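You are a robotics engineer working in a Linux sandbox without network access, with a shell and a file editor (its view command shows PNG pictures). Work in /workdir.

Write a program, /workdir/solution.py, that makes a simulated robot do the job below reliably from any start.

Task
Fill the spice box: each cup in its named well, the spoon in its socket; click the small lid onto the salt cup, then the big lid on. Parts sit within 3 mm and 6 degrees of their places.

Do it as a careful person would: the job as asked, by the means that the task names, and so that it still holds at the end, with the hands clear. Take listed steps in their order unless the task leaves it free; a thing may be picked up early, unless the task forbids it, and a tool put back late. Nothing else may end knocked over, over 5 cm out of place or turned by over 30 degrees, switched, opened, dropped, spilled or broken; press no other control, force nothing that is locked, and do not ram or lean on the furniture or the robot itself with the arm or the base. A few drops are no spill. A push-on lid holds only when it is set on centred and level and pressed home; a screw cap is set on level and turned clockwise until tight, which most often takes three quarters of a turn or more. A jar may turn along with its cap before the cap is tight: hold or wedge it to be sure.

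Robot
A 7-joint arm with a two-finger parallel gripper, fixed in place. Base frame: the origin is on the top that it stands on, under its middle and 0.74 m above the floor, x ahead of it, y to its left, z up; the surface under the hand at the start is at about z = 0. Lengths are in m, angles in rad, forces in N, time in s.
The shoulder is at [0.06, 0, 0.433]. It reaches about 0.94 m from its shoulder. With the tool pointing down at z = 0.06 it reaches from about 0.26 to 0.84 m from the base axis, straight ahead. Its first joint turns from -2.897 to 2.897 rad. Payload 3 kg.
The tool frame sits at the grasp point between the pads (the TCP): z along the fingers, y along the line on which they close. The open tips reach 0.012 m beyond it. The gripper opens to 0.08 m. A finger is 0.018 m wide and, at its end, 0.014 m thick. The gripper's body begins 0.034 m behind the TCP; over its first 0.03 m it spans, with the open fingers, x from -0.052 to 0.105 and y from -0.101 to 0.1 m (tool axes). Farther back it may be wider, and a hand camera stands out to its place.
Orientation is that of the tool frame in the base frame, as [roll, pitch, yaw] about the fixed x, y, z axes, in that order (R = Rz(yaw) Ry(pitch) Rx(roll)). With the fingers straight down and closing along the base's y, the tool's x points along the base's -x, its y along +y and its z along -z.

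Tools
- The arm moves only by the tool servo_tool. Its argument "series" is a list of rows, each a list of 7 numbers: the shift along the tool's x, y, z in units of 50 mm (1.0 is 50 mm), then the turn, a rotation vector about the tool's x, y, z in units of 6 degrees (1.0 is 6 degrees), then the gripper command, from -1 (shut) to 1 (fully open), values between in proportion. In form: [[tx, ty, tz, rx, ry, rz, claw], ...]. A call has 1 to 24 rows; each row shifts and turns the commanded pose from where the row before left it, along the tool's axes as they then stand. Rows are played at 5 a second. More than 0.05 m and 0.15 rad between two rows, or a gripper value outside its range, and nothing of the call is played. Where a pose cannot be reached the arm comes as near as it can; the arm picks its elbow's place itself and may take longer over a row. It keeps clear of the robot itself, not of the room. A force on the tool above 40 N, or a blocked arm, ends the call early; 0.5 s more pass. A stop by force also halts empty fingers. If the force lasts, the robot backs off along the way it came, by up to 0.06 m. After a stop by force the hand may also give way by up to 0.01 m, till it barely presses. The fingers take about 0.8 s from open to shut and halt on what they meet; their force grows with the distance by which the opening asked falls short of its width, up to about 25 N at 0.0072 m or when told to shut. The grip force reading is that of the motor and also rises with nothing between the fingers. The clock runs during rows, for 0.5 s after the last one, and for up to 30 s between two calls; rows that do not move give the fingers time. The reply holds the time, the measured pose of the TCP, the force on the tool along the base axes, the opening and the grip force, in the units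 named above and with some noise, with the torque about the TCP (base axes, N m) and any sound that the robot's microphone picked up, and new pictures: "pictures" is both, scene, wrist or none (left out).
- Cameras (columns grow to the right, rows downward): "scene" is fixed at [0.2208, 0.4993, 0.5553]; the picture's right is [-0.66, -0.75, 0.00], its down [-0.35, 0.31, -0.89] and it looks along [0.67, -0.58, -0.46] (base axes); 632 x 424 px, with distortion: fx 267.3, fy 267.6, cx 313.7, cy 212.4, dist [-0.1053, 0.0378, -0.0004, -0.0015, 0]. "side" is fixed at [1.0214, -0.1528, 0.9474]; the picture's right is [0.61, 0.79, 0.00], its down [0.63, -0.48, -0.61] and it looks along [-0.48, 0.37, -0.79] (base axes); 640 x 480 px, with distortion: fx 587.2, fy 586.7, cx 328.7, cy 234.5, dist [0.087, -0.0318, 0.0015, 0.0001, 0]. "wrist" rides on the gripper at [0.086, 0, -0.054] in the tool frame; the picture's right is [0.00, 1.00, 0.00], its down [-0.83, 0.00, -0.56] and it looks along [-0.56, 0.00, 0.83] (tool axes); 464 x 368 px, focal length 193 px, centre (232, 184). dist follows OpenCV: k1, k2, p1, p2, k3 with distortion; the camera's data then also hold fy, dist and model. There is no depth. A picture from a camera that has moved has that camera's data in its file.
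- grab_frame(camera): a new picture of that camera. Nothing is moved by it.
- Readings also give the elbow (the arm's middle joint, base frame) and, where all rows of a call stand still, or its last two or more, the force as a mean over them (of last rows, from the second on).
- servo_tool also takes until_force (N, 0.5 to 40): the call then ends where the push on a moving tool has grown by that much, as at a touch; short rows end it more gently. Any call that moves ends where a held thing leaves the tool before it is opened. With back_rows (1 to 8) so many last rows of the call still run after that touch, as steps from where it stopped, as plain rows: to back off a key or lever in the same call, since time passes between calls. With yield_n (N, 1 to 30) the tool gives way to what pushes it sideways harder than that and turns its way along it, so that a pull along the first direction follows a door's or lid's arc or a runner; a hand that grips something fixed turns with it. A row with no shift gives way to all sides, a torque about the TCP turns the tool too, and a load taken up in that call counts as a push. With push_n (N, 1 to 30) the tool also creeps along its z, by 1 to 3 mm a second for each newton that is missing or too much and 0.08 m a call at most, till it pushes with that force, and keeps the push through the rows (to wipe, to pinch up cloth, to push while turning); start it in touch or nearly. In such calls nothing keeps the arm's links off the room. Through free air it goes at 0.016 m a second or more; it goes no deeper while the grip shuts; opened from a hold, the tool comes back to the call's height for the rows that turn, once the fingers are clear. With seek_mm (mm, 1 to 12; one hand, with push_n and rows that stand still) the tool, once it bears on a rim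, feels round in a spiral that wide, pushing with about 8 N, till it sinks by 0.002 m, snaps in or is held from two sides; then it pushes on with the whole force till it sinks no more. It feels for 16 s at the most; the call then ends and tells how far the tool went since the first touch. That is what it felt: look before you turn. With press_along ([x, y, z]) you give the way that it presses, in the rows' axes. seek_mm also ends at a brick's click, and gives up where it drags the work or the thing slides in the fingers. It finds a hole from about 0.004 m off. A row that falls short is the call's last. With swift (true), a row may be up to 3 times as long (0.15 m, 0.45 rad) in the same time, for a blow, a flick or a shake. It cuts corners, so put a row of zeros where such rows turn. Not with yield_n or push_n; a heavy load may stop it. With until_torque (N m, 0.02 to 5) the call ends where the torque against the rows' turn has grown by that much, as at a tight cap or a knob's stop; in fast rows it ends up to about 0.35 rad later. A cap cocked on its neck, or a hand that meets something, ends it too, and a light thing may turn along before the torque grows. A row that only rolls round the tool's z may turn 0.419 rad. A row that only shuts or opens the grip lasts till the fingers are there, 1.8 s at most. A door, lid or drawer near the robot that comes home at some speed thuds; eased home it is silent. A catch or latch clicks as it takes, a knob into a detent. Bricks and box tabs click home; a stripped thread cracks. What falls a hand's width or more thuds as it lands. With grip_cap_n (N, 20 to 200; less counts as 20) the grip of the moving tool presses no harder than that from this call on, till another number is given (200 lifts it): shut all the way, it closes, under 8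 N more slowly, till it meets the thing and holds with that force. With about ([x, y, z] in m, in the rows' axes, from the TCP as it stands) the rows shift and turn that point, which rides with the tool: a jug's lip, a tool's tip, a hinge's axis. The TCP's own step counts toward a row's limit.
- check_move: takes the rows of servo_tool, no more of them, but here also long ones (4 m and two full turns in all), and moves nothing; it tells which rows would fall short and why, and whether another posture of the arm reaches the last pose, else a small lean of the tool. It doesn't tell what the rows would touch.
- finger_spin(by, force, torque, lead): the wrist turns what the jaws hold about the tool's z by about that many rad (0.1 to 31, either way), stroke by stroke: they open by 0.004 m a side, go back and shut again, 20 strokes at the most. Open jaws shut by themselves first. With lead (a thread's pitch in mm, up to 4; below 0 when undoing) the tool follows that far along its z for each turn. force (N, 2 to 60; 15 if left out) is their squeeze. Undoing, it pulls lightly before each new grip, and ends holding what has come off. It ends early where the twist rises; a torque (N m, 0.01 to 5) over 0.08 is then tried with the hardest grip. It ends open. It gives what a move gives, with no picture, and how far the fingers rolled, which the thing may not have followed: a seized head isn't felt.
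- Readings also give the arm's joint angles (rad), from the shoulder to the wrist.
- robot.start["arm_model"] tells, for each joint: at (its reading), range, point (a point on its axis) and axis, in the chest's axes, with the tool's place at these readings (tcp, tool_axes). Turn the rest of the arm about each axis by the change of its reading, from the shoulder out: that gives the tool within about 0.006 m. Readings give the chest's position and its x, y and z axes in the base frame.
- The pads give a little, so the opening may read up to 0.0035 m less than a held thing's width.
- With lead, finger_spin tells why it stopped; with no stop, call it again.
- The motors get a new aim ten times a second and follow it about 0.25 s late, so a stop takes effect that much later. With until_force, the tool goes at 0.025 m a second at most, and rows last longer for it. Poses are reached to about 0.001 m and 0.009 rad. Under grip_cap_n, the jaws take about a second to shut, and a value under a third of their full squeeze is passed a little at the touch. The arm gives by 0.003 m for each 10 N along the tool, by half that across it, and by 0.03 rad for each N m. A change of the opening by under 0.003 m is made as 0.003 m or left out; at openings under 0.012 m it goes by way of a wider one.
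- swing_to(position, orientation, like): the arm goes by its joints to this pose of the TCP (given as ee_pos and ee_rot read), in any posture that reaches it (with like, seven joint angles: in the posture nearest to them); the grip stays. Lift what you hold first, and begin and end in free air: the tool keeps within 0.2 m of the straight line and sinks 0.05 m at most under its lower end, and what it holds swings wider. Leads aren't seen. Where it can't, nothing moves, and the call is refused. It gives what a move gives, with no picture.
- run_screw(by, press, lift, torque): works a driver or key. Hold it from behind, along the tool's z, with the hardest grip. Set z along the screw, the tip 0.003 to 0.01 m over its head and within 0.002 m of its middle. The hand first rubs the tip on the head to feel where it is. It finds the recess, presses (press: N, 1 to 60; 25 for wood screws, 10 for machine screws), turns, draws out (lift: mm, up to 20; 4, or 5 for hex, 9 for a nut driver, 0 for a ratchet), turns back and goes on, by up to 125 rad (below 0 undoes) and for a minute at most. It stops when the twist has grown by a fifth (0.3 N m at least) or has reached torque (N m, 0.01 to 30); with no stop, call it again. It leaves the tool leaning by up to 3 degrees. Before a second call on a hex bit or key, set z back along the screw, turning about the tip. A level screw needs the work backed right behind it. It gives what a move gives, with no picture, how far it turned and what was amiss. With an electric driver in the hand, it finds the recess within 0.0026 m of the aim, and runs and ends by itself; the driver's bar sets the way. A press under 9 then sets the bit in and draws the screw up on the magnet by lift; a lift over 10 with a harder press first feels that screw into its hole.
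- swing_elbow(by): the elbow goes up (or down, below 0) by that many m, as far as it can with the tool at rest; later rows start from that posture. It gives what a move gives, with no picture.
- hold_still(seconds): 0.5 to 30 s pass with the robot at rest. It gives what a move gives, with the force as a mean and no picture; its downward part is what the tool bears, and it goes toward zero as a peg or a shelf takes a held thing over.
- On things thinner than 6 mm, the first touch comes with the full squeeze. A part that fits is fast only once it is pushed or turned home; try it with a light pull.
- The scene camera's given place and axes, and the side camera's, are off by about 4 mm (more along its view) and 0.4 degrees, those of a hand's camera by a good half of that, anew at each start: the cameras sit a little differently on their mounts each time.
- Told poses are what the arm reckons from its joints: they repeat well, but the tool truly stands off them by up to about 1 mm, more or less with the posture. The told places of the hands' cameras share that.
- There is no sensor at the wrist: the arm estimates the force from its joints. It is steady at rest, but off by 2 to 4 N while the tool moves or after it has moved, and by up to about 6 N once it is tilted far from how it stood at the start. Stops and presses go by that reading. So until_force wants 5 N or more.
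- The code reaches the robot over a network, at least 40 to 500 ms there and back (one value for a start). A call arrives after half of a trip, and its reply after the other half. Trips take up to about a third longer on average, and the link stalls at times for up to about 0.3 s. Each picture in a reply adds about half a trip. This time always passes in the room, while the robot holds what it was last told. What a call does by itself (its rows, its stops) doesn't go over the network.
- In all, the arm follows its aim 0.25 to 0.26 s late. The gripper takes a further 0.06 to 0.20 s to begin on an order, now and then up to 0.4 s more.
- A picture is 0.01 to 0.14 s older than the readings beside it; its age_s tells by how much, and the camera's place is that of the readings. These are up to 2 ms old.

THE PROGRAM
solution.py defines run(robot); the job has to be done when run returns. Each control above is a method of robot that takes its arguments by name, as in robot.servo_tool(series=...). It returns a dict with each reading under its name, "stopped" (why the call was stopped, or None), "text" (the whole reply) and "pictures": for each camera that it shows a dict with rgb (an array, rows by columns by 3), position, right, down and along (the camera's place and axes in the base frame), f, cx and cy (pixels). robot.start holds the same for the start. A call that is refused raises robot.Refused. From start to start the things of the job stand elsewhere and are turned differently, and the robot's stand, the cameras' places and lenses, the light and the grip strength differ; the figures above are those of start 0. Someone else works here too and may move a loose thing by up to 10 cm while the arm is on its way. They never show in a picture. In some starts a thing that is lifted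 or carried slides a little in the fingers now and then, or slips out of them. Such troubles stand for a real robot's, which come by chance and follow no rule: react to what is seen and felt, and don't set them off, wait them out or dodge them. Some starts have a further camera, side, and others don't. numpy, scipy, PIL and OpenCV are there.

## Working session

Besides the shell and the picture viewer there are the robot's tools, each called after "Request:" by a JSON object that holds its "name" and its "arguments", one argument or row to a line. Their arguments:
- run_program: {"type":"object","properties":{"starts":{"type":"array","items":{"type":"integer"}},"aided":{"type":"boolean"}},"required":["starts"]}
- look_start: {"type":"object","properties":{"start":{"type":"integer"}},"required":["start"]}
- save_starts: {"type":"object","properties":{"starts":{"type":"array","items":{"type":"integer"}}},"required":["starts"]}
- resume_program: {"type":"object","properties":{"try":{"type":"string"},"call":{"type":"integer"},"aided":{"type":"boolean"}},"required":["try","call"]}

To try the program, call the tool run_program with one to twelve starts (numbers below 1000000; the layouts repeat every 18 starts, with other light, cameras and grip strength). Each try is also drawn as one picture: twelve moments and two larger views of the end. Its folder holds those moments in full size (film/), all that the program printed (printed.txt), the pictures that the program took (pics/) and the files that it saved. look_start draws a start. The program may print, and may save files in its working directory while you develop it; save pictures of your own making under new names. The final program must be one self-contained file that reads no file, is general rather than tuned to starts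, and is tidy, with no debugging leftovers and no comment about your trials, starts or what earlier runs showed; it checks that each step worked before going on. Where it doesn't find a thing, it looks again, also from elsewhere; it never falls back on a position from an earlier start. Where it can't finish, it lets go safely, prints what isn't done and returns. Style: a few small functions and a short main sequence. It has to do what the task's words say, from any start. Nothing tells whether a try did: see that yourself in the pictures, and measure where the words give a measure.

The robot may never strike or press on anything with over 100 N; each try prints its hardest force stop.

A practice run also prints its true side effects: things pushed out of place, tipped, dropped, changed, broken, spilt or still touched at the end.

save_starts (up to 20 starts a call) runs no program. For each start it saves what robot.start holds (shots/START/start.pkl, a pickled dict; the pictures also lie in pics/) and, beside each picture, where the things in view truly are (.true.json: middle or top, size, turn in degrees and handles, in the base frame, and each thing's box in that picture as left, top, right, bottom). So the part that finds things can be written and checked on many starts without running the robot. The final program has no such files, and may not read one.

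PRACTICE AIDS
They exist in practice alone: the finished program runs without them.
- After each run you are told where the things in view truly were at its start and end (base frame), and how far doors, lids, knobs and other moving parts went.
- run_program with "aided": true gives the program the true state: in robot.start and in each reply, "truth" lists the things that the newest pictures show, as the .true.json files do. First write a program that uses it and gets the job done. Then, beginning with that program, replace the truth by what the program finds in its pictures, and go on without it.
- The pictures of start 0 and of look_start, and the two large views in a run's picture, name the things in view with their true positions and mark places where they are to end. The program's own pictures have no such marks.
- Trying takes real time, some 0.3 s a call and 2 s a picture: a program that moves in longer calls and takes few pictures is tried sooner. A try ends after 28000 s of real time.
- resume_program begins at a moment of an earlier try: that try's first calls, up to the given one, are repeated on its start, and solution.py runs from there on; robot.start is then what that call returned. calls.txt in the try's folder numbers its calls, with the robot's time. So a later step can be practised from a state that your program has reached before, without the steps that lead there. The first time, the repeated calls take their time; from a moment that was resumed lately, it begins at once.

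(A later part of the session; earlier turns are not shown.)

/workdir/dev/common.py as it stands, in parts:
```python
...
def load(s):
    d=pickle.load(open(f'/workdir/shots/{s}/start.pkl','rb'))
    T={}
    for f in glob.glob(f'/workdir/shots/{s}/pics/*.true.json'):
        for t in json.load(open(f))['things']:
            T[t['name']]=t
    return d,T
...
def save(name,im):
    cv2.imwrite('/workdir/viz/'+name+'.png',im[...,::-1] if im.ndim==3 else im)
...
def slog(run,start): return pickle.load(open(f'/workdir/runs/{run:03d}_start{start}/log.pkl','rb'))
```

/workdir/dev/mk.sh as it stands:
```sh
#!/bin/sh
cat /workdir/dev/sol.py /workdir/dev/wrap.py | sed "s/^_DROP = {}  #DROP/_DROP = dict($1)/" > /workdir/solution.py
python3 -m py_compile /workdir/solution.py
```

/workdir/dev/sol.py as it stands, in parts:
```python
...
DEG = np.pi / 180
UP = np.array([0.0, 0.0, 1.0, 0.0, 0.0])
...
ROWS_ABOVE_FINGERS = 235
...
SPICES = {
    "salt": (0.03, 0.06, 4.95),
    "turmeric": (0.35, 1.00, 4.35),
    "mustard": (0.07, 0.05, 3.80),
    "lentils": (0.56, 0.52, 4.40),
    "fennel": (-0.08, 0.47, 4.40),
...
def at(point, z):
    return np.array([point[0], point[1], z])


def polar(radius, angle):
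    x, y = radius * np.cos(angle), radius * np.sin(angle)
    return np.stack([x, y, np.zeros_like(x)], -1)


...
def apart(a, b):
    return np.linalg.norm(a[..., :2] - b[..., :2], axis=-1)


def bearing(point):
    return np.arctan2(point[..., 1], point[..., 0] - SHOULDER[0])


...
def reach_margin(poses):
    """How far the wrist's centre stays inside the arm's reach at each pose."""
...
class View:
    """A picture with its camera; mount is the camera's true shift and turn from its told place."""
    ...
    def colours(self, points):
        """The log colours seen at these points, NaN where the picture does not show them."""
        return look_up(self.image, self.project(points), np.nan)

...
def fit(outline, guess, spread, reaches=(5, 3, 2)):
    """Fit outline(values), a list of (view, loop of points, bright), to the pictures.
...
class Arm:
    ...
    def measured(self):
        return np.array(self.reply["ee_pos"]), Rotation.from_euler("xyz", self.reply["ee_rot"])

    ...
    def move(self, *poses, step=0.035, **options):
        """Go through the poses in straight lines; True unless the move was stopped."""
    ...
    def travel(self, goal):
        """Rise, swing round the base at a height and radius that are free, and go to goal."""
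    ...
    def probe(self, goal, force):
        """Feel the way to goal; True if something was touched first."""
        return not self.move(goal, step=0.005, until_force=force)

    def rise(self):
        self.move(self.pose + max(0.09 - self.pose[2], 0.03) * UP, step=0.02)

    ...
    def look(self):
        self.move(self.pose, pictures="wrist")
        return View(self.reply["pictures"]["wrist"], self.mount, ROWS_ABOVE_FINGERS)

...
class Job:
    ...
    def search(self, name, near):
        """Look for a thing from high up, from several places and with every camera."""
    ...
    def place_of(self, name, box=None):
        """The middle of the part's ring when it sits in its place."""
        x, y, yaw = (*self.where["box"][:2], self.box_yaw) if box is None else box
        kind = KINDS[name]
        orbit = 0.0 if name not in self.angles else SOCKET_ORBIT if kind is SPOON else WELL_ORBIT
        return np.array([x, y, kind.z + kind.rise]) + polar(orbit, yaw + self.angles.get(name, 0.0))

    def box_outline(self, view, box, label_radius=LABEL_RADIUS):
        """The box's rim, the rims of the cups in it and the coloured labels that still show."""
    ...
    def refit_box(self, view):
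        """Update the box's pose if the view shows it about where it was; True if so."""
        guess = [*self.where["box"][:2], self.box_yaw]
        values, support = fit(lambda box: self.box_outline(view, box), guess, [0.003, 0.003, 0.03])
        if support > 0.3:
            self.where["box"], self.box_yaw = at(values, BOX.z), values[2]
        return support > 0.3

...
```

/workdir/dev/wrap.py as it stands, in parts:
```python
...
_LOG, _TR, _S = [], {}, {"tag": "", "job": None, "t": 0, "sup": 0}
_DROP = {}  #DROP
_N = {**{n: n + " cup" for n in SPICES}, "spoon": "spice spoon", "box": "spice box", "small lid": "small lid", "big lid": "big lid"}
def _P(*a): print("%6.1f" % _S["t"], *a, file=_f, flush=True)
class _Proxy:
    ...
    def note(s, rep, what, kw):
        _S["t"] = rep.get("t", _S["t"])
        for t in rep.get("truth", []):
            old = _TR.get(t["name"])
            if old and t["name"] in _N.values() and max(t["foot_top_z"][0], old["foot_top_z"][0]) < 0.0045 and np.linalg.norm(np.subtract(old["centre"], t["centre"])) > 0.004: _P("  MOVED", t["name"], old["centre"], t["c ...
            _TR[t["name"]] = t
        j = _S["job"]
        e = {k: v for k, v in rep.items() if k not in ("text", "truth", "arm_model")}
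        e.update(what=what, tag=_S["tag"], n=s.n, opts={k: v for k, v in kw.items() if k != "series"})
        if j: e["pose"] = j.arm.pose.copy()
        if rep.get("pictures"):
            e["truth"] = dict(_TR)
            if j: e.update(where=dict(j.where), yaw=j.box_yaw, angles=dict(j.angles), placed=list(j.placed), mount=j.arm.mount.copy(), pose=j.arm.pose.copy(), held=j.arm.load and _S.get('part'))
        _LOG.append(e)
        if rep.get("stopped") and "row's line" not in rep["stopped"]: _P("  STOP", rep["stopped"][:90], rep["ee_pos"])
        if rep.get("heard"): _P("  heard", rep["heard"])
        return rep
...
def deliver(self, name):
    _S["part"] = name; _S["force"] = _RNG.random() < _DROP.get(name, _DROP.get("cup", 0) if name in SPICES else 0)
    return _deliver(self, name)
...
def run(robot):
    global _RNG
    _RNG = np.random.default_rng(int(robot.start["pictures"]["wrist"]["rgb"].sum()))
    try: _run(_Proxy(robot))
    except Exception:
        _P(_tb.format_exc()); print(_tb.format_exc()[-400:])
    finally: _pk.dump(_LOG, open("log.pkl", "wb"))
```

View /workdir/viz/a.png

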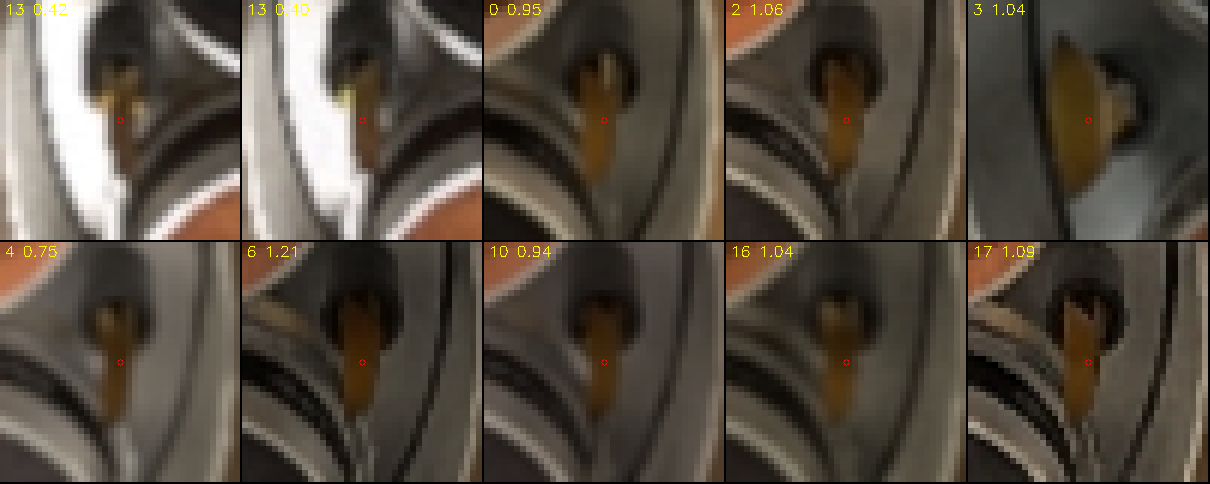

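```bash
cd /workdir/dev; cat > res.py <<'E'
import sys, pickle
# res.py RUN START CALL BODYFILE : build solution.py that resumes with the job state of that call
run,s,call,body=int(sys.argv[1]),int(sys.argv[2]),int(sys.argv[3]),open(sys.argv[4]).read()
L=pickle.load(open(f'/workdir/runs/{run:03d}_start{s}/log.pkl','rb'))
e=[e for e in L if e['n']<=call and 'where' in e][-1]
st=dict(where={k:list(map(float,v)) for k,v in e['where'].items()},yaw=float(e['yaw']),angles={k:float(v) for k,v in e['angles'].items()},placed=e['placed'],mount=list(map(float,e['mount'])))
names=list(L[0]['pictures'])
src=open('sol.py').read()+open('wrap.py').read().replace("_DROP = {}  #DROP","_DROP = dict(%s)"%(sys.argv[5] if len(sys.argv)>5 else ""))+f'''
def _run(robot):
    st={st!r}
    robot.start=dict(robot.start,pictures=dict.fromkeys({names!r}))
    job=Job(robot); _S["job"]=job; arm=job.arm
    job.where={{k:np.array(v) for k,v in st["where"].items()}}; job.box_yaw=st["yaw"]; job.angles=st["angles"]; job.placed=st["placed"]; arm.mount=np.array(st["mount"])
'''+''.join('    '+l+'\n' for l in body.splitlines())
src=src.replace('_RNG = np.random.default_rng(int(robot.start["pictures"]["wrist"]["rgb"].sum()))','_RNG = np.random.default_rng(%s)'%(sys.argv[6] if len(sys.argv)>6 else 0))
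open('/workdir/solution.py','w').write(src)
E
cat > b1.py <<'E'
lid=job.where["big lid"]=np.array([0.8124,0.4227,0.02])
b=bearing(lid)
start=np.array([*at(lid,0.045)-polar(0.07,b),b+178*DEG,-25*DEG])
_P("margin",reach_margin(np.array([start,start-0.02*UP])))
arm.claw=-1
arm.travel(start+0.03*UP)
_P(arm.reply["ee_pos"],arm.reply["ft_force"])
t=arm.probe(start-0.03*UP,7)
_P("touch",t,arm.pose,arm.reply["ee_pos"],arm.reply["ft_force"],arm.reply["stopped"])
p=arm.pose.copy(); p[2]=arm.measured()[0][2]-0.003
arm.move(p); _P("pressed",arm.reply["ee_pos"],arm.reply["ft_force"])
for k in range(3):
    p=p.copy(); p[:3]-=polar(0.02,b)
    arm.move(p,step=0.005,pictures="side" if "side" in robot.start["pictures"] else "scene") if False else arm.move(p,step=0.005,pictures="wrist")
    _P("drag",arm.pose,arm.reply["ee_pos"],arm.reply["ft_force"],arm.reply["stopped"],_TR["big lid"]["centre"])
arm.rise()
job.deliver("big lid")
E
python3 res.py 12 16 227 b1.py
```

```text
(no output)
```

Request:
{"name": "resume_program", "arguments": {
  "try": "012_start16",
  "call": 227,
  "aided": true
}}

```text
start 16: the program ran to its end; ended at 408 s after 8 calls; force stops 0; side effects: none; picture: runs/013_start16/film.png
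truly, at the start (base frame, m): spice box middle [0.544, 0.225, 0.027], turned 38.0 degrees; salt cup middle [0.324, -0.12, 0.026], turned 47.0 degrees; turmeric cup middle [0.371, 0.07, 0.026], turned 47.0 degrees; mustard cup middle [0.266, -0.182, 0.026], turned 47.0 degrees; lentils cup middle [0.312, 0.008, 0.026], turned 47.0 degrees; fennel cup middle [0.196, -0.116, 0.026], turned 47.0 degrees; chilli cup middle [0.254, -0.054, 0.026], turned 47.0 degrees; cumin cup middle [0.382, -0.058, 0.026], turned 47.0 degrees; spice spoon middle [0.44, 0.074, 0.032], turned 47.0 degrees; small lid middle [0.442, 0.003, 0.015], turned 47.0 degrees; big lid middle [0.753, 0.406, 0.024], turned 43.0 degrees; blue tray middle [0.327, -0.047, 0.014], turned 47.0 degrees
truly, at the end (base frame, m): spice box middle [0.544, 0.224, 0.027], turned 39.0 degrees; salt cup middle [0.544, 0.224, 0.028], turned 97.0 degrees; turmeric cup middle [0.597, 0.266, 0.028], turned 42.0 degrees; mustard cup middle [0.534, 0.29, 0.028], turned 142.0 degrees; lentils cup middle [0.482, 0.249, 0.028], turned 146.0 degrees; fennel cup middle [0.493, 0.183, 0.028], turned 82.0 degrees; chilli cup middle [0.555, 0.158, 0.028], turned 117.0 degrees; cumin cup middle [0.606, 0.2, 0.028], turned 163.0 degrees; spice spoon middle [0.491, 0.291, 0.034], turned 38.0 degrees; small lid middle [0.544, 0.224, 0.053], turned 72.0 degrees; big lid middle [0.801, 0.418, 0.024], turned 43.0 degrees; blue tray middle [0.604, 0.4, -0.313], turned 45.0 degrees
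])
                      ~~~~~~~~~~^^^^^^
  File "solution.py", line 700, in route
    return (grasp, release, None) if cost < np.inf else self.plan_aside(name)
                                                        ~~~~~~~~~~~~~~~^^^^^^
  File "solution.py", line 695, in plan_aside
    raise Stuck(f"the {name} is out of the hand's reach")
<run_path>.Stuck: the big lid is out of the hand's reach
```

```bash
cd /workdir; head -20 runs/013_start16/dbg.txt | cut -c1-260; ls runs/013_start16 runs/013_start16/pics | head -30
```

```text
 392.2 margin [0.0456 0.0383]
 398.9 [0.7511, 0.389, 0.0748] [-1.6, 0.1, 2.6]
 401.4 touch True [ 0.7514  0.3884  0.0395  3.6185 -0.4363] [0.7523, 0.3884, 0.0395] [-2.1, -0.8, 2.6] stopped in row 10: the force on the tool changed by as much as was asked; the commanded pose now lies on the row's line, as far along as the tool got
 402.2 pressed [0.7514, 0.3884, 0.0396] [-2.4, -2.0, 6.8]
 403.8   MOVED big lid [0.813, 0.424, 0.024] [0.808, 0.422, 0.024]
 403.8 drag [ 0.7339  0.3786  0.0365  3.6185 -0.4363] [0.7346, 0.3797, 0.0397] [-1.1, 2.2, 7.2] None [0.808, 0.422, 0.024]
 405.4   MOVED big lid [0.808, 0.422, 0.024] [0.804, 0.42, 0.024]
 405.4 drag [ 0.7165  0.3688  0.0365  3.6185 -0.4363] [0.7173, 0.3703, 0.0397] [0.4, 0.9, 7.3] None [0.804, 0.42, 0.024]
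 407.0 drag [ 0.6991  0.359   0.0365  3.6185 -0.4363] [0.6986, 0.36, 0.0371] [-1.6, -0.6, 3.1] None [0.801, 0.418, 0.024]
 408.2 Traceback (most recent call last):
  File "solution.py", line 950, in run
    try: _run(_Proxy(robot))
         ~~~~^^^^^^^^^^^^^^^
  File "solution.py", line 976, in _run
    job.deliver("big lid")
    ~~~~~~~~~~~^^^^^^^^^^^
  File "solution.py", line 944, in deliver
    return _deliver(self, name)
  File "solution.py", line 833, in deliver
    elif done := self.bring(name, attempt):
runs/013_start16:
calls.txt
dbg.txt
film
film.png
log.pkl
pics
printed.txt
solution.py

runs/013_start16/pics:
268_wrist.json
268_wrist.png
274_wrist.json
274_wrist.png
275_wrist.json
275_wrist.png
276_wrist.json
276_wrist.png
```

View /workdir/runs/013_start16/film.png

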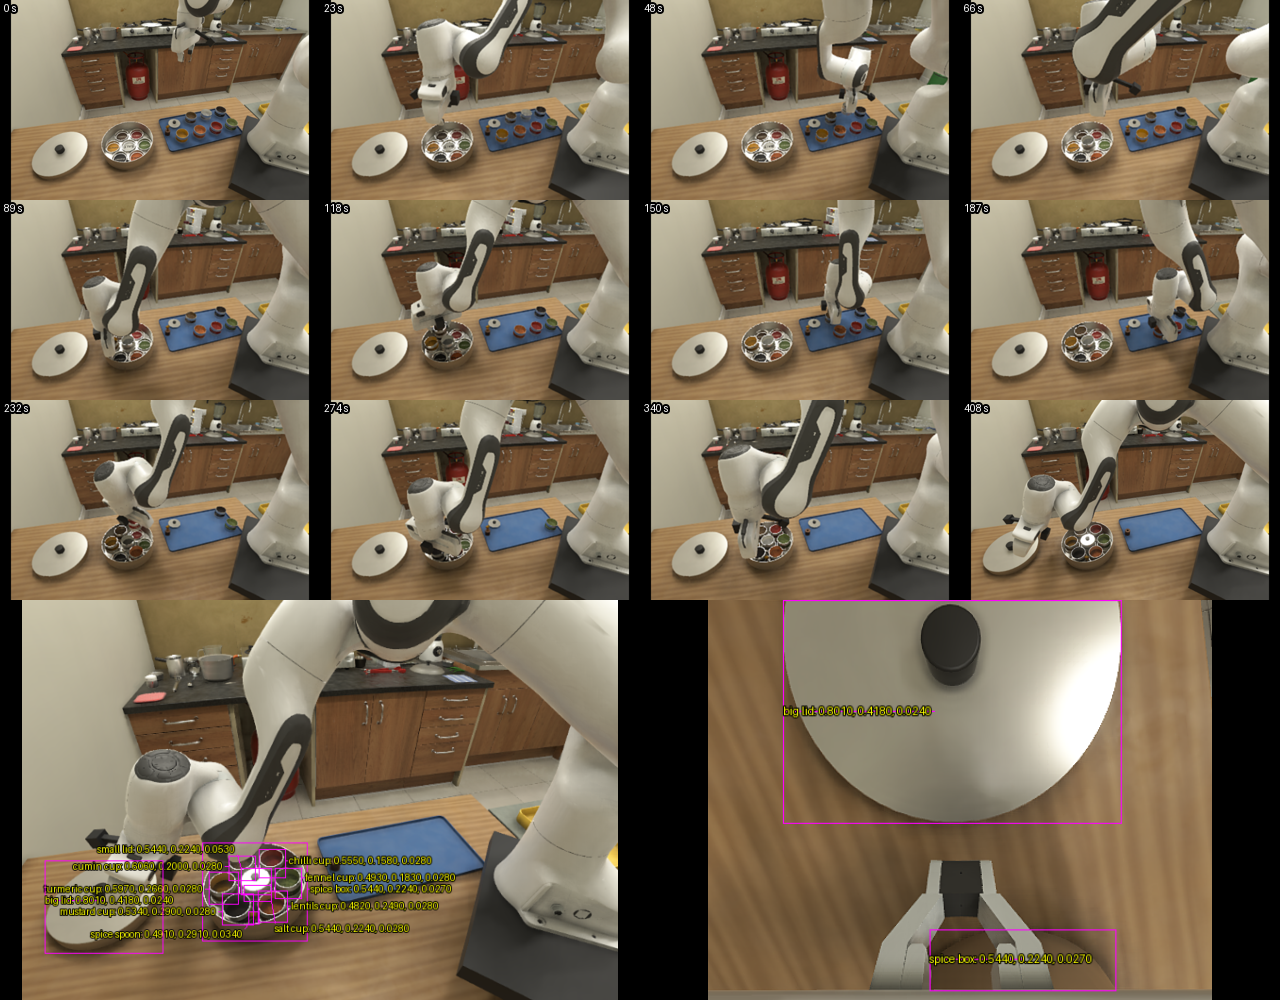

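```bash
cd /workdir/dev; cat > b1.py <<'E'
for depth,tilt,claw,step in ((0.006,-30,-1,0.005),(0.009,-30,-1,0.005),(0.006,-30,0.0,0.005),(0.006,-30,-1,0.02)):
    arm.look()
    lid=at(_TR["big lid"]["centre"],0.02)
    b=bearing(lid)
    start=np.array([*at(lid,0.045)-polar(0.045,b),b+178*DEG,tilt*DEG])
    arm.claw=claw
    arm.travel(start+0.03*UP)
    _P(arm.reply["ee_pos"],arm.reply["ft_force"])
    t=arm.probe(start-0.03*UP,7)
    _P("touch",t,arm.pose,arm.reply["ee_pos"],arm.reply["ft_force"])
    p=arm.pose.copy(); p[2]=arm.measured()[0][2]-depth
    arm.move(p); _P("pressed",arm.reply["ee_pos"],arm.reply["ft_force"])
    p=p.copy(); p[:3]-=polar(0.025,b)
    arm.move(p,step=step,pictures="wrist")
    _P("drag",depth,tilt,claw,step,arm.pose,arm.reply["ee_pos"],arm.reply["ft_force"],arm.reply["stopped"],"moved",apart(lid,np.array(_TR["big lid"]["centre"])))
    arm.rise()
E
python3 res.py 12 16 227 b1.py
```

```text
(no output)
```

Request:
{"name": "resume_program", "arguments": {
  "try": "012_start16",
  "call": 227,
  "aided": true
}}

```text
start 16: the program ran to its end; ended at 433 s after 25 calls; force stops 0; side effects: none; picture: runs/014_start16/film.png
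truly, at the start (base frame, m): spice box middle [0.544, 0.225, 0.027], turned 38.0 degrees; salt cup middle [0.324, -0.12, 0.026], turned 47.0 degrees; turmeric cup middle [0.371, 0.07, 0.026], turned 47.0 degrees; mustard cup middle [0.266, -0.182, 0.026], turned 47.0 degrees; lentils cup middle [0.312, 0.008, 0.026], turned 47.0 degrees; fennel cup middle [0.196, -0.116, 0.026], turned 47.0 degrees; chilli cup middle [0.254, -0.054, 0.026], turned 47.0 degrees; cumin cup middle [0.382, -0.058, 0.026], turned 47.0 degrees; spice spoon middle [0.44, 0.074, 0.032], turned 47.0 degrees; small lid middle [0.442, 0.003, 0.015], turned 47.0 degrees; big lid middle [0.753, 0.406, 0.024], turned 43.0 degrees; blue tray middle [0.327, -0.047, 0.014], turned 47.0 degrees
truly, at the end (base frame, m): spice box middle [0.544, 0.224, 0.027], turned 39.0 degrees; salt cup middle [0.544, 0.224, 0.028], turned 97.0 degrees; turmeric cup middle [0.597, 0.266, 0.028], turned 42.0 degrees; mustard cup middle [0.534, 0.29, 0.028], turned 142.0 degrees; lentils cup middle [0.482, 0.249, 0.028], turned 146.0 degrees; fennel cup middle [0.493, 0.183, 0.028], turned 82.0 degrees; chilli cup middle [0.555, 0.158, 0.028], turned 117.0 degrees; cumin cup middle [0.606, 0.2, 0.028], turned 163.0 degrees; spice spoon middle [0.491, 0.291, 0.034], turned 38.0 degrees; small lid middle [0.544, 0.224, 0.053], turned 72.0 degrees; big lid middle [0.754, 0.393, 0.024], turned 43.0 degrees; blue tray middle [0.604, 0.4, -0.313], turned 45.0 degrees
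```

```bash
cd /workdir; head -40 runs/014_start16/dbg.txt | cut -c1-220
```

```text
 400.8 [0.7744, 0.4022, 0.0755] [-2.9, 0.8, 2.8]
 403.3 touch True [ 0.7738  0.4019  0.04    3.6195 -0.5236] [0.7748, 0.4021, 0.04] [-2.7, -0.5, 3.6]
 404.1 pressed [0.7755, 0.4025, 0.0398] [-3.3, -0.1, 10.1]
 405.8   MOVED big lid [0.814, 0.424, 0.024] [0.801, 0.418, 0.024]
 405.8 drag 0.006 -30 -1 0.005 [ 0.752   0.3897  0.034   3.6195 -0.5236] [0.7553, 0.3913, 0.0399] [2.1, -0.3, 9.4] None moved 0.01341640786499865
 409.8 [0.7628, 0.396, 0.0749] [-3.5, -1.3, 1.7]
 412.4 touch True [ 0.7618  0.3959  0.0397  3.6203 -0.5236] [0.7626, 0.3962, 0.0397] [-1.6, -1.0, 2.7]
 413.3 pressed [0.764, 0.3964, 0.0395] [-5.1, -2.3, 17.1]
 414.9   MOVED big lid [0.802, 0.419, 0.024] [0.786, 0.41, 0.024]
 414.9 drag 0.009 -30 -1 0.005 [ 0.74    0.3836  0.0307  3.6203 -0.5236] [0.7442, 0.3845, 0.0399] [3.1, 4.3, 15.7] None moved 0.017000000000000015
 418.5 [0.7466, 0.387, 0.0758] [-3.1, -0.2, 3.1]
 421.0 touch True [ 0.7458  0.3869  0.0398  3.6203 -0.5236] [0.7473, 0.3872, 0.0398] [-1.7, 1.7, 2.2]
 421.8 pressed [0.7473, 0.3871, 0.0397] [-4.4, 0.6, 11.8]
 423.6   MOVED big lid [0.785, 0.409, 0.024] [0.773, 0.403, 0.024]
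 423.6 drag 0.006 -30 0.0 0.005 [ 0.724   0.3746  0.0338  3.6203 -0.5236] [0.7281, 0.3758, 0.04] [2.0, 1.6, 9.1] None moved 0.013416407864998725
 427.5 [0.7333, 0.3805, 0.075] [-2.1, 0.1, 1.8]
 430.1 touch True [ 0.7328  0.3799  0.04    3.6207 -0.5236] [0.7342, 0.3803, 0.04] [-0.5, 0.4, 0.4]
 430.9 pressed [0.7349, 0.3807, 0.0398] [-4.7, -1.5, 11.9]
 431.8   MOVED big lid [0.773, 0.403, 0.024] [0.755, 0.393, 0.024]
 431.8 drag 0.006 -30 -1 0.02 [ 0.711   0.3676  0.034   3.6207 -0.5236] [0.7146, 0.3696, 0.0397] [0.7, 0.9, 9.2] None moved 0.01923538406167136
```

```bash
cd /workdir/dev; cat t12.py; cat > t13.py <<'E'
from common import *
from sol import *
import sys,re,glob
N = {**{n: n + " cup" for n in SPICES}}
rows=[]
for run in map(int,sys.argv[1:]):
  for d in sorted(glob.glob(f'/workdir/runs/{run:03d}_start*')):
    s=int(d.split('start')[1]); L=slog(run,s)
    # offsets from dbg
    picks=[(float(l.split()[0]),np.array(re.search(r'off \[(.*?)\]',l).group(1).split(),float)/1000) for l in open(d+'/dbg.txt') if 'pick ok' in l]
    for i,e in enumerate(L):
        if e.get('pictures') and re.fullmatch(r'seat \w+',e['tag']) and e['tag'][5:] in SPICES:
            n=e['tag'][5:]; off=[o for t,o in picks if t<=e['t']][-1]
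            g=[x for x in L[:i] if x['tag']=='pick '+n][-1]['pose']
            h=e['pose'][3]; Rz=Rotation.from_euler('z',h)
            T=e['truth']; cup=np.array(T[N[n]]['centre'])
            if cup[2]<0.06: continue
            pred=np.array(e['ee_pos'])+Rz.apply(off)
            eh=Rz.inv().apply(cup-pred)*1000
            v=View(e['pictures']['wrist'],e['mount'],ROWS_ABOVE_FINGERS)
            j=Job.__new__(Job); j.where=e['where']; j.box_yaw=e['yaw']; j.angles=e['angles']; j.placed=e['placed']
            before=j.place_of(n).copy(); j.where=dict(j.where); ok=j.refit_box(v); well=j.place_of(n)
            fin=[x for x in L if x.get('truth')][-1]['truth'][N[n]]['centre']
            ew=Rz.inv().apply(np.array(fin)-well)*1000; eb=Rz.inv().apply(np.array(fin)-before)*1000
            pk=[l for l in open(d+'/dbg.txt') if 'poke' in l and float(l.split()[0])>e['t']][0]
            rows.append([s,np.degrees(h-bearing(e['pose'])),np.degrees(g[3]-bearing(g)),np.degrees(h-g[3]),*eh[:2],*ew[:2],*eb[:2],'ok' in pk,ok,T[N[n]]['tilt'],np.degrees(e['pose'][4])])
R=np.array(rows,float); np.save('/workdir/dev/R.npy',R)
np.set_printoptions(precision=1,linewidth=200,suppress=True)
print('s relh grasph turn | hand a,l | well a,l | before a,l | hit ok tilt t')
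print(R[np.argsort(R[:,3])])
E
python3 t13.py 12
```

```text
from common import *
import sol as S, sys
from scipy.spatial.transform import Rotation as R
def place(e,n):
    j=S.Job.__new__(S.Job); j.where=e['where']; j.box_yaw=e['yaw']; j.angles=e['angles']; return j.place_of(n)
rows=[]
for run in map(int,sys.argv[1:]):
  for d in sorted(glob.glob(f'/workdir/runs/{run:03d}_*')):
    s=int(d.split('start')[1]); L=slog(run,s)
    P=[e for e in L if 'where' in e]
    for i,e in enumerate(P[:-2]):
        if e['tag'].startswith('seat') and 'measure' not in e['tag'] and e['held'] in S.SPICES:
            n=e['held']; h=R.from_euler('z',-e['pose'][3])
            k=i+1
            while P[k]['tag'].startswith('seat'): k+=1
            hover=place(P[k],n)
            g=[x for x in L if x.get('t',1e9)<e['t'] and x['tag'].startswith('pick') and x.get('grip_force',0)>8]
            g=[x for x in g if x['t']>g[-1]['t']-4][0]
            tg=R.from_euler('xyz',g['ee_rot']); ring=e['where'][n]
            off=tg.inv().apply(ring-[0,0,0.0435]-g['ee_pos'])*[1,0,1]
            off0=tg.inv().apply(ring-g['ee_pos'])*[1,0,1]
            pk=[x for x in L if e['t']<x.get('t',0)<P[k]['t'] and x['opts'].get('until_force')==6 and x['tag'].startswith('seat')]
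            for m,x in enumerate(pk):
                t=R.from_euler('xyz',x['ee_rot'])
                foot=x['ee_pos']+t.apply(off); top=x['ee_pos']+t.apply(off0)
                hit=foot[2]<0.0125
                rows.append((s,n,m,hit,*(h.apply(foot-hover)[:2]*1000),*(h.apply(top-hover)[:2]*1000),np.degrees(e['pose'][3]-S.bearing(e['pose'])),np.degrees(e['pose'][3]-g['pose'][3]),foot[2]*1000-6))
                if len(pk)>1: print('%2d %-9s %d %5s foot %5.1f %5.1f top %5.1f %5.1f h %4.0f turn %4.0f z %4.1f'%rows[-1])
ims=[]
for o in (4,6):
    im=np.full((400,400,3),255,np.uint8)
    for g in range(0,400,50): im[g]=im[:,g]=200
    im[200]=im[:,200]=0
    for r in rows: cv2.circle(im,(int(200+50*r[o]),int(200-50*r[o+1])),4 if r[2]==0 else 2,(0,150,0) if r[3] else (255,0,0),-1)
    ims.append(im)
save('b',mont(ims,2))
s relh grasph turn | hand a,l | well a,l | before a,l | hit ok tilt t
[[ 13.   19.  177.  ...   0.    0.  -30. ]
 [  2.  -43.2  47.  ...   1.    1.    0. ]
 [  6.  -34.1  47.  ...   1.    0.    0. ]
 ...
 [  4.   93.5  44.6 ...   1.    0.    0. ]
 [  4.   90.4  -2.2 ...   0.    0.  -10. ]
 [  4.   90.7  -1.7 ...   0.    0.  -10. ]]
```

```bash
cd /workdir/dev; python3 - <<'E'
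import numpy as np,sys
R=np.load('R.npy'); np.set_printoptions(precision=1,linewidth=200,suppress=True,threshold=sys.maxsize)
print('s relh grasph turn | hand a,l | well a,l | before a,l | hit ok tilt t')
R[:,3]=R[:,1]-R[:,2]
for r in R[np.argsort(R[:,3])]: print('%2d %4.0f %4.0f %4.0f | %4.1f %4.1f | %4.1f %4.1f | %4.1f %4.1f | %d %d %d %d'%tuple(r))
for lo,hi in ((-200,-40),(-40,40),(40,200)):
    m=(R[:,3]>lo)&(R[:,3]<=hi); print(lo,hi,m.sum(),np.round(R[m][:,4:11].mean(0),2).tolist(),np.round(R[m][:,4:10].std(0),2).tolist())
E
```

```text
s relh grasph turn | hand a,l | well a,l | before a,l | hit ok tilt t
13   19  177 -158 | -1.2  0.4 |  1.1  0.5 |  1.1  0.5 | 1 0 0 -29
 3  -50   48  -98 |  0.6  0.7 | -0.5  2.2 | -0.5  2.2 | 1 0 0 -14
 2  -43   47  -90 |  0.5 -0.2 |  0.8 -0.1 |  1.3 -0.6 | 1 1 1 0
 9  -42   47  -89 |  0.8 -0.4 | -0.3  1.3 |  0.2  1.6 | 1 1 0 0
 3  -40   46  -86 |  1.2  0.1 |  0.5  1.5 |  0.9  1.8 | 1 1 0 0
17  -37   47  -84 |  0.5  0.2 | -0.5 -0.5 |  0.2 -0.7 | 1 1 0 0
10  -36   46  -82 | -0.2 -0.8 | -1.0 -1.4 | -0.6 -1.3 | 1 1 0 0
 6  -34   47  -81 | -0.6  0.0 |  0.7 -0.2 | -0.2  0.1 | 1 1 0 0
 4  -35   44  -80 | -1.1 -0.7 | -0.5 -0.7 | -0.5 -0.7 | 1 0 0 -20
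 2  -31   47  -79 |  0.4 -0.2 |  0.6 -1.9 | -1.0 -1.9 | 1 1 0 0
 9  -30   43  -74 | -0.2  0.1 | -0.4  0.2 | -1.5  0.2 | 1 1 0 0
 3   15   88  -73 |  1.0  0.1 |  1.4  1.4 |  1.4  1.4 | 1 0 0 -20
10  -23   47  -71 | -0.9 -0.6 | -1.4  0.3 | -1.6 -0.1 | 1 1 0 0
17  -25   46  -71 |  1.4  0.2 | -0.2  0.1 | -1.2  0.2 | 1 1 0 0
13  -38   26  -65 |  0.1  0.5 |  1.3  0.5 |  0.5  0.3 | 1 1 0 10
 4  -16   46  -62 | -0.0 -1.0 |  0.8 -6.1 |  0.0 -6.6 | 1 1 0 0
13    3   46  -43 |  1.3 -0.4 |  1.4  0.2 |  1.3  0.4 | 1 1 0 0
 3   -0   38  -39 |  1.5  0.5 |  1.5  1.2 |  1.5  0.8 | 1 1 0 0
 4   12   45  -33 | -0.9 -0.8 | -1.0 -4.9 | -2.7 -3.8 | 1 1 0 0
 0   19   43  -25 | -0.4  0.6 | -0.4  0.6 | -1.3  0.3 | 1 1 0 0
16   16   40  -24 |  0.2 -0.3 |  1.2  0.3 |  1.2  0.3 | 1 0 1 -29
 6   23   46  -23 | -0.5  0.7 |  0.1  1.4 | -0.8  1.8 | 1 1 0 0
 2   26   47  -21 |  0.2  0.1 | -0.3 -1.2 | -2.7 -1.9 | 1 1 0 0
16   22   41  -19 | -0.1 -0.4 |  0.5 -0.4 |  0.9 -0.7 | 1 1 0 0
 9   32   45  -13 | -0.0 -0.4 |  0.2 -0.9 |  0.7 -1.2 | 1 1 0 0
17   33   43  -10 |  0.2 -0.1 | -1.8  0.7 | -1.8  0.7 | 1 0 0 -29
10   35   44   -9 | -0.1 -0.2 | -0.8  0.8 | -0.8  0.8 | 1 0 0 -14
10   37   45   -8 | -0.8 -0.1 | -1.0  1.9 | -0.9  1.6 | 1 1 0 0
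 0   25   28   -4 | -0.3  0.0 |  0.7  0.6 |  0.4  0.5 | 1 1 0 0
 4   44   47   -2 | -1.1 -0.2 | -6.6 -2.1 | -7.1 -1.9 | 1 1 0 0
 2   43   44   -1 |  0.1 -1.1 |  0.2 -0.2 | -0.9 -0.5 | 1 1 1 0
17   36   36    0 |  0.4  0.3 | -2.0  0.4 | -1.9  0.3 | 1 1 0 0
17   44   44    0 |  0.8  0.8 | -1.7 -0.3 | -1.5 -0.2 | 1 1 0 0
16   44   43    1 | -0.1 -0.2 |  0.0 -0.3 | -0.1 -0.2 | 1 1 0 0
10   46   44    1 | -1.1 -0.4 | -1.4  2.3 | -1.3  1.8 | 1 1 0 0
 6   46   43    2 | -0.1  0.4 |  0.1 -0.6 |  0.2 -0.3 | 1 1 0 0
 0   46   44    2 |  0.2  0.1 |  1.0 -0.1 |  0.7 -0.1 | 1 1 0 0
 6   28   26    2 |  0.9  1.1 |  1.3  1.0 |  1.3  0.6 | 1 1 0 0
 2   31   26    5 | -0.4 -0.4 | -0.9 -1.2 | -1.3 -1.7 | 1 1 0 0
13   46   40    6 |  1.1 -0.1 |  0.8  0.6 |  0.3  0.6 | 1 1 1 0
17   83   69   13 |  0.7 -0.2 | -0.1  1.2 | -0.0  0.5 | 1 1 0 0
 3   47   31   16 |  1.2 -0.7 |  2.1 -0.3 |  1.9 -0.2 | 1 1 0 0
13   57   37   20 |  1.1 -0.1 |  1.4 -0.1 |  0.3 -0.3 | 1 1 0 0
16   67   45   22 | -0.1 -0.0 |  0.7  0.2 |  1.0  0.0 | 1 1 0 0
 3   50   26   24 |  1.0 -0.6 |  2.2 -0.1 |  2.4 -0.0 | 1 1 0 0
 0   70   44   26 | -1.2  0.5 |  0.3  0.9 |  1.1  0.1 | 1 1 1 0
 6   74   44   30 | -0.3  0.4 |  0.8 -0.4 |  1.1 -1.1 | 1 1 0 -10
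 9   44   13   31 | -0.4 -0.4 | -0.5  0.6 | -0.7  0.8 | 1 1 0 -5
13   75   44   31 |  0.8 -0.7 |  1.4 -0.1 | -0.2  0.6 | 1 1 0 0
 2   77   44   32 | -1.9 -0.5 | -0.5  1.7 | -0.3  0.9 | 1 1 0 -10
 9   77   43   34 | -0.2 -0.3 | -0.5  0.3 |  0.0 -0.1 | 1 1 0 -5
 3   75   40   35 |  0.3 -0.3 |  2.4 -0.6 |  2.4 -0.6 | 1 0 0 0
 4   40    5   35 | -1.8 -0.3 | -3.8 -0.6 | -5.7 -0.9 | 1 1 0 -10
 4   40    4   36 | -0.7 -0.9 | -5.7 -0.9 | -6.1 -0.5 | 1 1 0 -10
17   86   50   37 |  1.3 -0.2 |  1.5  0.9 |  1.5  0.9 | 1 0 0 -10
10   83   44   39 | -0.8 -0.5 |  0.6  0.7 |  0.1  0.5 | 1 1 0 0
16   71   32   39 | -0.2 -0.7 |  0.4 -1.2 |  0.4 -1.2 | 1 0 1 -20
 0   73   32   41 | -0.6  0.2 |  1.0  0.2 |  0.2  1.0 | 1 1 1 -5
10   88   44   45 | -0.7  0.6 | -0.2  0.7 | -1.5  0.8 | 1 1 0 -10
 0   73   26   47 | -0.5  0.1 |  0.3  0.9 |  1.0  0.2 | 1 1 0 -5
 4   94   45   49 | -1.1  0.2 | -2.1  4.0 | -2.3  4.4 | 1 1 0 0
 9   81   22   59 | -1.1  0.7 | -0.9 -0.7 | -0.9 -0.7 | 1 0 0 -20
16  118   46   72 | -0.5 -0.2 |  0.4 -0.4 |  0.7 -0.4 | 1 1 0 -5
13  118   46   72 |  0.4 -0.2 |  0.7 -1.5 |  0.5 -1.7 | 1 1 0 0
 6   77    2   75 |  0.4 -0.2 |  0.3  0.3 |  0.3  0.3 | 1 0 0 -14
 0  121   46   76 |  0.2  0.2 |  0.8  1.0 |  0.9  1.0 | 1 1 0 0
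 2   80    3   78 | -1.6 -0.5 | -1.3 -0.4 | -1.3 -0.4 | 1 0 1 -14
16  128   44   85 | -0.1  0.2 |  1.0 -0.2 |  0.3  0.1 | 1 1 0 0
16  128   43   85 | -0.2 -0.6 |  1.5  0.1 |  1.0 -0.2 | 1 1 0 0
 6  134   47   88 |  0.5 -0.5 |  1.3 -0.3 | -0.0  0.5 | 1 1 0 0
 0  131   43   88 |  0.4 -0.2 |  1.5  0.3 | -0.1  0.2 | 1 1 0 0
 4   91   -2   92 | -1.8  0.1 | -3.2 -0.1 | -3.2 -0.1 | 1 0 0 -10
 4   90   -2   93 | -1.0  0.1 | -2.8 -1.1 | -2.8 -1.1 | 1 0 0 -10
-200 -40 17 [0.22, -0.11, 0.22, -0.16, -0.02, -0.19, 1.0] [0.79, 0.46, 0.86, 1.8, 0.98, 1.92]
-40 40 40 [-0.04, -0.14, -0.19, 0.05, -0.46, -0.07, 1.0] [0.81, 0.48, 1.86, 1.22, 2.09, 1.07]
40 200 16 [-0.46, -0.0, -0.1, 0.16, -0.44, 0.23, 1.0] [0.71, 0.34, 1.47, 1.2, 1.33, 1.29]
```

```bash
cd /workdir/dev; sed -i "s/'ok' in pk,/'poke ok' in pk,/" t13.py; python3 t13.py 12 >/dev/null; python3 - <<'E'
import numpy as np,sys
R=np.load('R.npy')
R[:,3]=R[:,1]-R[:,2]
for r in R[np.argsort(R[:,0],kind='stable')]:
    if not r[10]: print('%2d %4.0f %4.0f %4.0f | %4.1f %4.1f | %4.1f %4.1f | %4.1f %4.1f | %d %d %d %d'%tuple(r))
for lo,hi in ((-200,0),(0,60),(60,100),(100,200)):
    m=(R[:,1]>lo)&(R[:,1]<=hi); print(lo,hi,m.sum(),R[m,10].mean())
E
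grep -E "box (ok|FAILED)|PART|poke|SETDOWN" ../runs/012_start4/dbg.txt | cut -c1-100 | tail -60
```

```text
 0  121   46   76 |  0.2  0.2 |  0.8  1.0 |  0.9  1.0 | 0 1 0 0
 0  131   43   88 |  0.4 -0.2 |  1.5  0.3 | -0.1  0.2 | 0 1 0 0
 0   73   32   41 | -0.6  0.2 |  1.0  0.2 |  0.2  1.0 | 0 1 1 -5
 2   77   44   32 | -1.9 -0.5 | -0.5  1.7 | -0.3  0.9 | 0 1 0 -10
 3   47   31   16 |  1.2 -0.7 |  2.1 -0.3 |  1.9 -0.2 | 0 1 0 0
 4   40    4   36 | -0.7 -0.9 | -5.7 -0.9 | -6.1 -0.5 | 0 1 0 -10
 4   94   45   49 | -1.1  0.2 | -2.1  4.0 | -2.3  4.4 | 0 1 0 0
 4   90   -2   93 | -1.0  0.1 | -2.8 -1.1 | -2.8 -1.1 | 0 0 0 -10
 6  134   47   88 |  0.5 -0.5 |  1.3 -0.3 | -0.0  0.5 | 0 1 0 0
 6   77    2   75 |  0.4 -0.2 |  0.3  0.3 |  0.3  0.3 | 0 0 0 -14
 9  -42   47  -89 |  0.8 -0.4 | -0.3  1.3 |  0.2  1.6 | 0 1 0 0
13  118   46   72 |  0.4 -0.2 |  0.7 -1.5 |  0.5 -1.7 | 0 1 0 0
13   19  177 -158 | -1.2  0.4 |  1.1  0.5 |  1.1  0.5 | 0 0 0 -29
16  128   44   85 | -0.1  0.2 |  1.0 -0.2 |  0.3  0.1 | 0 1 0 0
16  128   43   85 | -0.2 -0.6 |  1.5  0.1 |  1.0 -0.2 | 0 1 0 0
16  118   46   72 | -0.5 -0.2 |  0.4 -0.4 |  0.7 -0.4 | 0 1 0 -5
16   71   32   39 | -0.2 -0.7 |  0.4 -1.2 |  0.4 -1.2 | 0 0 1 -20
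17  -25   46  -71 |  1.4  0.2 | -0.2  0.1 | -1.2  0.2 | 0 1 0 0
17  -37   47  -84 |  0.5  0.2 | -0.5 -0.5 |  0.2 -0.7 | 0 1 0 0
17   33   43  -10 |  0.2 -0.1 | -1.8  0.7 | -1.8  0.7 | 0 0 0 -29
-200 0 15 0.8
0 60 31 0.8709677419354839
60 100 20 0.7
100 200 7 0.0
  59.9   box ok [0.2437 0.2916] 27.35 err [-0.3  1.6] sup 0.91
  71.5 PART cumin [ 0.3641 -0.0202  0.0474] err [0.1 0.8] sup 1.00
  83.7   box ok [0.2434 0.2908] 27.30 err [-0.6  0.8] sup 0.48
  87.8     poke ok [ 0.9  0.6 -0.1]
  92.5   box ok [0.2441 0.2912] 27.33 err [0.1 1.2] sup 0.53
  96.9 PART turmeric [0.2734 0.07   0.0474] err [0.4 1. ] sup 0.99
 108.8   box ok [0.2438 0.2908] 27.36 err [-0.2  0.8] sup 0.57
 112.5     poke miss [ 0.2 -0.2  8.4]
 115.7     poke miss [ 0.5 -0.4  9.1]
 118.8     poke miss [ 0.9 -1.3 10. ]
 121.9     poke miss [ 0.2 -0.8  9. ]
 125.3     poke miss [0.9 0.2 9.6]
 128.4     poke miss [ 0.6 -1.4 10.2]
 137.8   SETDOWN [0.2734 0.07   0.046 ] h+4 t-10 r0.225
 140.1 PART turmeric [0.2735 0.0675 0.0474] err [0.5 0.5] sup 1.00
 151.8   box ok [0.2442 0.289 ] 27.08 err [-0.8 -0. ] sup 0.57
 155.9     poke ok [ 0.3 -0.1 -0.3]
 160.5   box ok [0.245  0.2893] 26.77 err [0.  1.3] sup 0.48
 167.1 PART mustard [ 0.3542 -0.1899  0.0474] err [0.2 1.1] sup 1.00
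 182.8   box ok [0.245  0.2889] 26.71 err [0.  0.9] sup 0.39
 186.5     poke miss [-0.5 -0.1  9.4]
 189.7     poke miss [-1.2  0.1  8.6]
 192.8     poke miss [-1.  -1.2  9.2]
 196.3     poke ok [-0.1  0.2  0.1]
 201.0   box ok [0.2456 0.2888] 26.58 err [0.6 0.8] sup 0.51
 208.9 PART chilli [ 0.2635 -0.0997  0.0474] err [0.5 0.3] sup 1.00
 224.1   box FAILED [0.2456 0.2888] 26.58 err [0.6 0.8] sup 0.29
 226.9   box ok [0.2456 0.2894] 27.04 err [0.6 1.4] sup 0.90
 232.5     poke miss [-0.3 -0.4  8.6]
 235.7     poke miss [-1.   0.2  7.7]
 238.8     poke miss [ 0.2 -0.6 10.4]
 241.8     poke miss [-0.5 -0.4  9.9]
 244.9     poke miss [-0.1 -0.4 10.3]
 248.0     poke miss [-0.6 -0.8  9.7]
 260.6   SETDOWN [ 0.2635 -0.0997  0.046 ] h-2 t-10 r0.227
 262.9 PART chilli [ 0.263  -0.0999  0.0473] err [1.  0.1] sup 1.00
 277.8   box FAILED [0.2456 0.2894] 27.04 err [-0.4  1.4] sup 0.29
 280.6   box ok [0.2458 0.2892] 27.21 err [-0.2  1.2] sup 0.88
 286.7     poke ok [-0.3 -0.3 -0.6]
 291.5   box ok [0.2464 0.2888] 27.01 err [0.4 0.8] sup 0.71
 297.8 PART fennel [ 0.2584 -0.1844  0.0474] err [0.4 0.6] sup 1.00
 310.8   box ok [0.2449 0.2878] 26.76 err [-1.1 -0.2] sup 0.31
 314.9     poke ok [0.6 0.2 0.1]
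 319.6   box ok [0.247  0.2862] 28.01 err [-0.   0.2] sup 0.67
 323.3 PART lentils [ 0.2685 -0.0146  0.0474] err [0.5 0.4] sup 0.99
 335.0   box FAILED [0.247  0.2862] 28.01 err [-0.   0.2] sup 0.23
 337.8   box ok [0.2472 0.2869] 27.75 err [0.2 0.9] sup 0.83
 343.9     poke ok [-0.2 -0.5 -0.2]
 349.1   box ok [0.2465 0.2865] 27.84 err [-0.5  0.5] sup 0.69
 356.6 PART spoon [0.324  0.1183 0.028 ] err [0.  1.3] yaw 84
 367.8   box ok [0.2459 0.2856] 27.84 err [-1.1 -0.4] sup 0.37
 370.8     poke ok [-0.4  0.6 -0.3]
 375.0   box ok [0.2465 0.2864] 27.92 err [-0.5  0.4] sup 0.77
 379.2 PART small lid [0.3703 0.0648 0.014 ] err [0.3 0.8] sup 1.00
 391.2   box ok [0.2466 0.286 ] 28.46 err [-0.4  0. ] sup 0.52
 395.8     poke ok [ 0.2  0.3 -0.5]
 400.0   box ok [0.2471 0.2866] 28.10 err [0.1 0.6] sup 0.83
 402.1   box ok [0.2472 0.2867] 27.99 err [0.2 0.7] sup 0.91
 406.1 PART big lid [0.3009 0.5809 0.02  ] err [-0.1 -0.1] sup 1.00
 422.0     poke ok [-1.  -1.1  0.4]
```

```bash
cd /workdir/dev; python3 - <<'E'
import numpy as np,sys
R=np.load('R.npy'); R=R[(R[:,0]!=4)&(R[:,11]==1)]
for nm,w in (('hover',1),('before',0),('avg',0.5),('.7',0.7)):
    e=w*R[:,6:8]+(1-w)*R[:,8:10]-R[:,4:6]
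    print(nm,e.mean(0).round(2),e.std(0).round(2))
e=R[:,6:8]-R[:,4:6]; h=np.radians(R[:,1])
z=(e[:,0]+1j*e[:,1])
A=np.stack([np.ones_like(z),np.exp(-1j*h)],1); c,*_=np.linalg.lstsq(A,z,rcond=None); print(c.round(2),np.std((z-A@c).real),np.std((z-A@c).imag))
E
cat > t14.py <<'E'
from common import *
from sol import *
import sol,sys,re,glob
rng=np.random.default_rng(0); out=[]
for d in sorted(glob.glob(f'/workdir/runs/012_start*')):
    s=int(d.split('start')[1]); L=slog(12,s)
    for i,e in enumerate(L):
        if e.get('pictures') and re.fullmatch(r'seat [\w ]+',e['tag']):
            v=View(e['pictures']['wrist'],e['mount'],ROWS_ABOVE_FINGERS)
            j=Job.__new__(Job); j.where=e['where']; j.box_yaw=e['yaw']; j.angles=e['angles']; j.placed=e['placed']
            r=[]
            for shift in (0,0.006,0.01,0.02,0.04,0.067):
                g=np.array([*(j.where['box']+polar(shift,rng.uniform(0,6.3)))[:2],j.box_yaw])
                val,sup=fit(lambda b:j.box_outline(v,b),g,[0.003,0.003,0.03])
                vis=np.mean(~np.isnan(v.colours(np.vstack([p for _,p,_ in j.box_outline(v,val)]))[:,0]))
                r+= [sup/max(vis,0.25),apart(val,j.where['box'])*1000]
                if shift==0: r0=[sup,vis]
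            out.append([s,*r0,*r])
out=np.array(out); np.set_printoptions(precision=2,threshold=10**6)
print(out[np.argsort(out[:,3])][:20])
for k in range(1,6):
    m=out[:,4+2*k]>3; print(k,m.sum(),np.sort(out[m,3+2*k])[-6:])
print(np.sort(out[:,4])[-10:])
E
python3 t14.py
```

```text
hover [0.23 0.26] [0.92 0.88]
before [-0.05  0.16] [1.09 0.92]
avg [0.09 0.21] [0.95 0.88]
.7 [0.14 0.23] [0.92 0.87]
[ 0.33-0.09j -0.47+0.3j ] 0.8235860724630805 0.8760723501141752
[[ 2.    0.32  0.7   0.46  0.9   0.49  1.34  0.21 11.41  0.22 23.2   0.23 39.46  0.21 67.22]
 [ 3.    0.29  0.53  0.55  0.64  0.56  0.65  0.25  9.53  0.19 21.26  0.18 37.34  0.25 67.03]
 [ 2.    0.25  0.46  0.55  0.42  0.37  5.15  0.36  9.7   0.38 20.64  0.3  41.56  0.46 67.67]
 [ 2.    0.39  0.7   0.56  0.57  0.59  0.43  0.29 12.42  0.23 19.51  0.25 41.1   0.26 66.98]
 [ 2.    0.38  0.67  0.57  0.28  0.36  6.43  0.33 10.17  0.32 20.42  0.32 39.94  0.44 65.5 ]
 [13.    0.31  0.52  0.58  1.55  0.39  3.59  0.25  9.42  0.24 18.52  0.23 39.05  0.14 66.05]
 [ 4.    0.39  0.65  0.6   0.44  0.23  4.82  0.24 11.61  0.18 19.56  0.16 42.19  0.26 66.69]
 [ 9.    0.32  0.53  0.61  1.06  0.23  3.29  0.21  8.9   0.2  20.36  0.2  39.65  0.15 67.28]
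 [10.    0.33  0.53  0.61  0.53  0.31  4.71  0.2   8.27  0.21 19.37  0.19 39.87  0.19 65.75]
 [ 6.    0.34  0.53  0.63  1.    0.29  3.62  0.24  8.84  0.22 21.46  0.23 38.83  0.23 65.47]
 [ 6.    0.31  0.5   0.63  1.39  0.64  1.38  0.23  7.93  0.23 19.19  0.19 38.8   0.24 67.07]
 [ 0.    0.33  0.52  0.63  1.64  0.25  4.37  0.23  9.24  0.2  20.12  0.18 39.69  0.19 65.26]
 [17.    0.34  0.53  0.64  1.    0.38  3.11  0.21  9.99  0.19 20.03  0.19 40.2   0.21 66.84]
 [16.    0.31  0.47  0.65  0.69  0.22  3.26  0.25 10.86  0.16 20.93  0.18 40.24  0.2  67.58]
 [10.    0.42  0.65  0.65  0.52  0.33  5.02  0.2  12.16  0.26 20.63  0.2  41.46  0.31 66.35]
 [ 3.    0.26  0.4   0.65  0.9   0.27  5.53  0.3  12.22  0.22 18.61  0.22 39.42  0.24 69.8 ]
 [ 2.    0.36  0.55  0.65  1.62  0.29  2.44  0.17  9.42  0.2  19.91  0.2  40.77  0.19 66.44]
 [ 6.    0.26  0.39  0.66  0.69  0.21  7.34  0.31  9.56  0.27 21.17  0.21 38.67  0.   67.  ]
 [16.    0.31  0.47  0.66  0.49  0.28  2.92  0.23  8.3   0.18 18.9   0.15 39.91  0.2  66.74]
 [ 4.    0.31  0.47  0.67  1.84  0.66  1.85  0.22 10.56  0.2  18.94  0.15 40.56  0.2  66.35]]
1 65 [0.36 0.37 0.38 0.39 0.42 0.44]
2 90 [0.34 0.35 0.36 0.36 0.39 0.41]
3 90 [0.35 0.36 0.36 0.37 0.38 0.44]
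4 90 [0.32 0.33 0.33 0.33 0.34 0.36]
5 90 [0.33 0.33 0.35 0.43 0.44 0.46]
[1.22 1.37 1.39 1.48 1.55 1.62 1.64 1.84 1.85 2.39]
```

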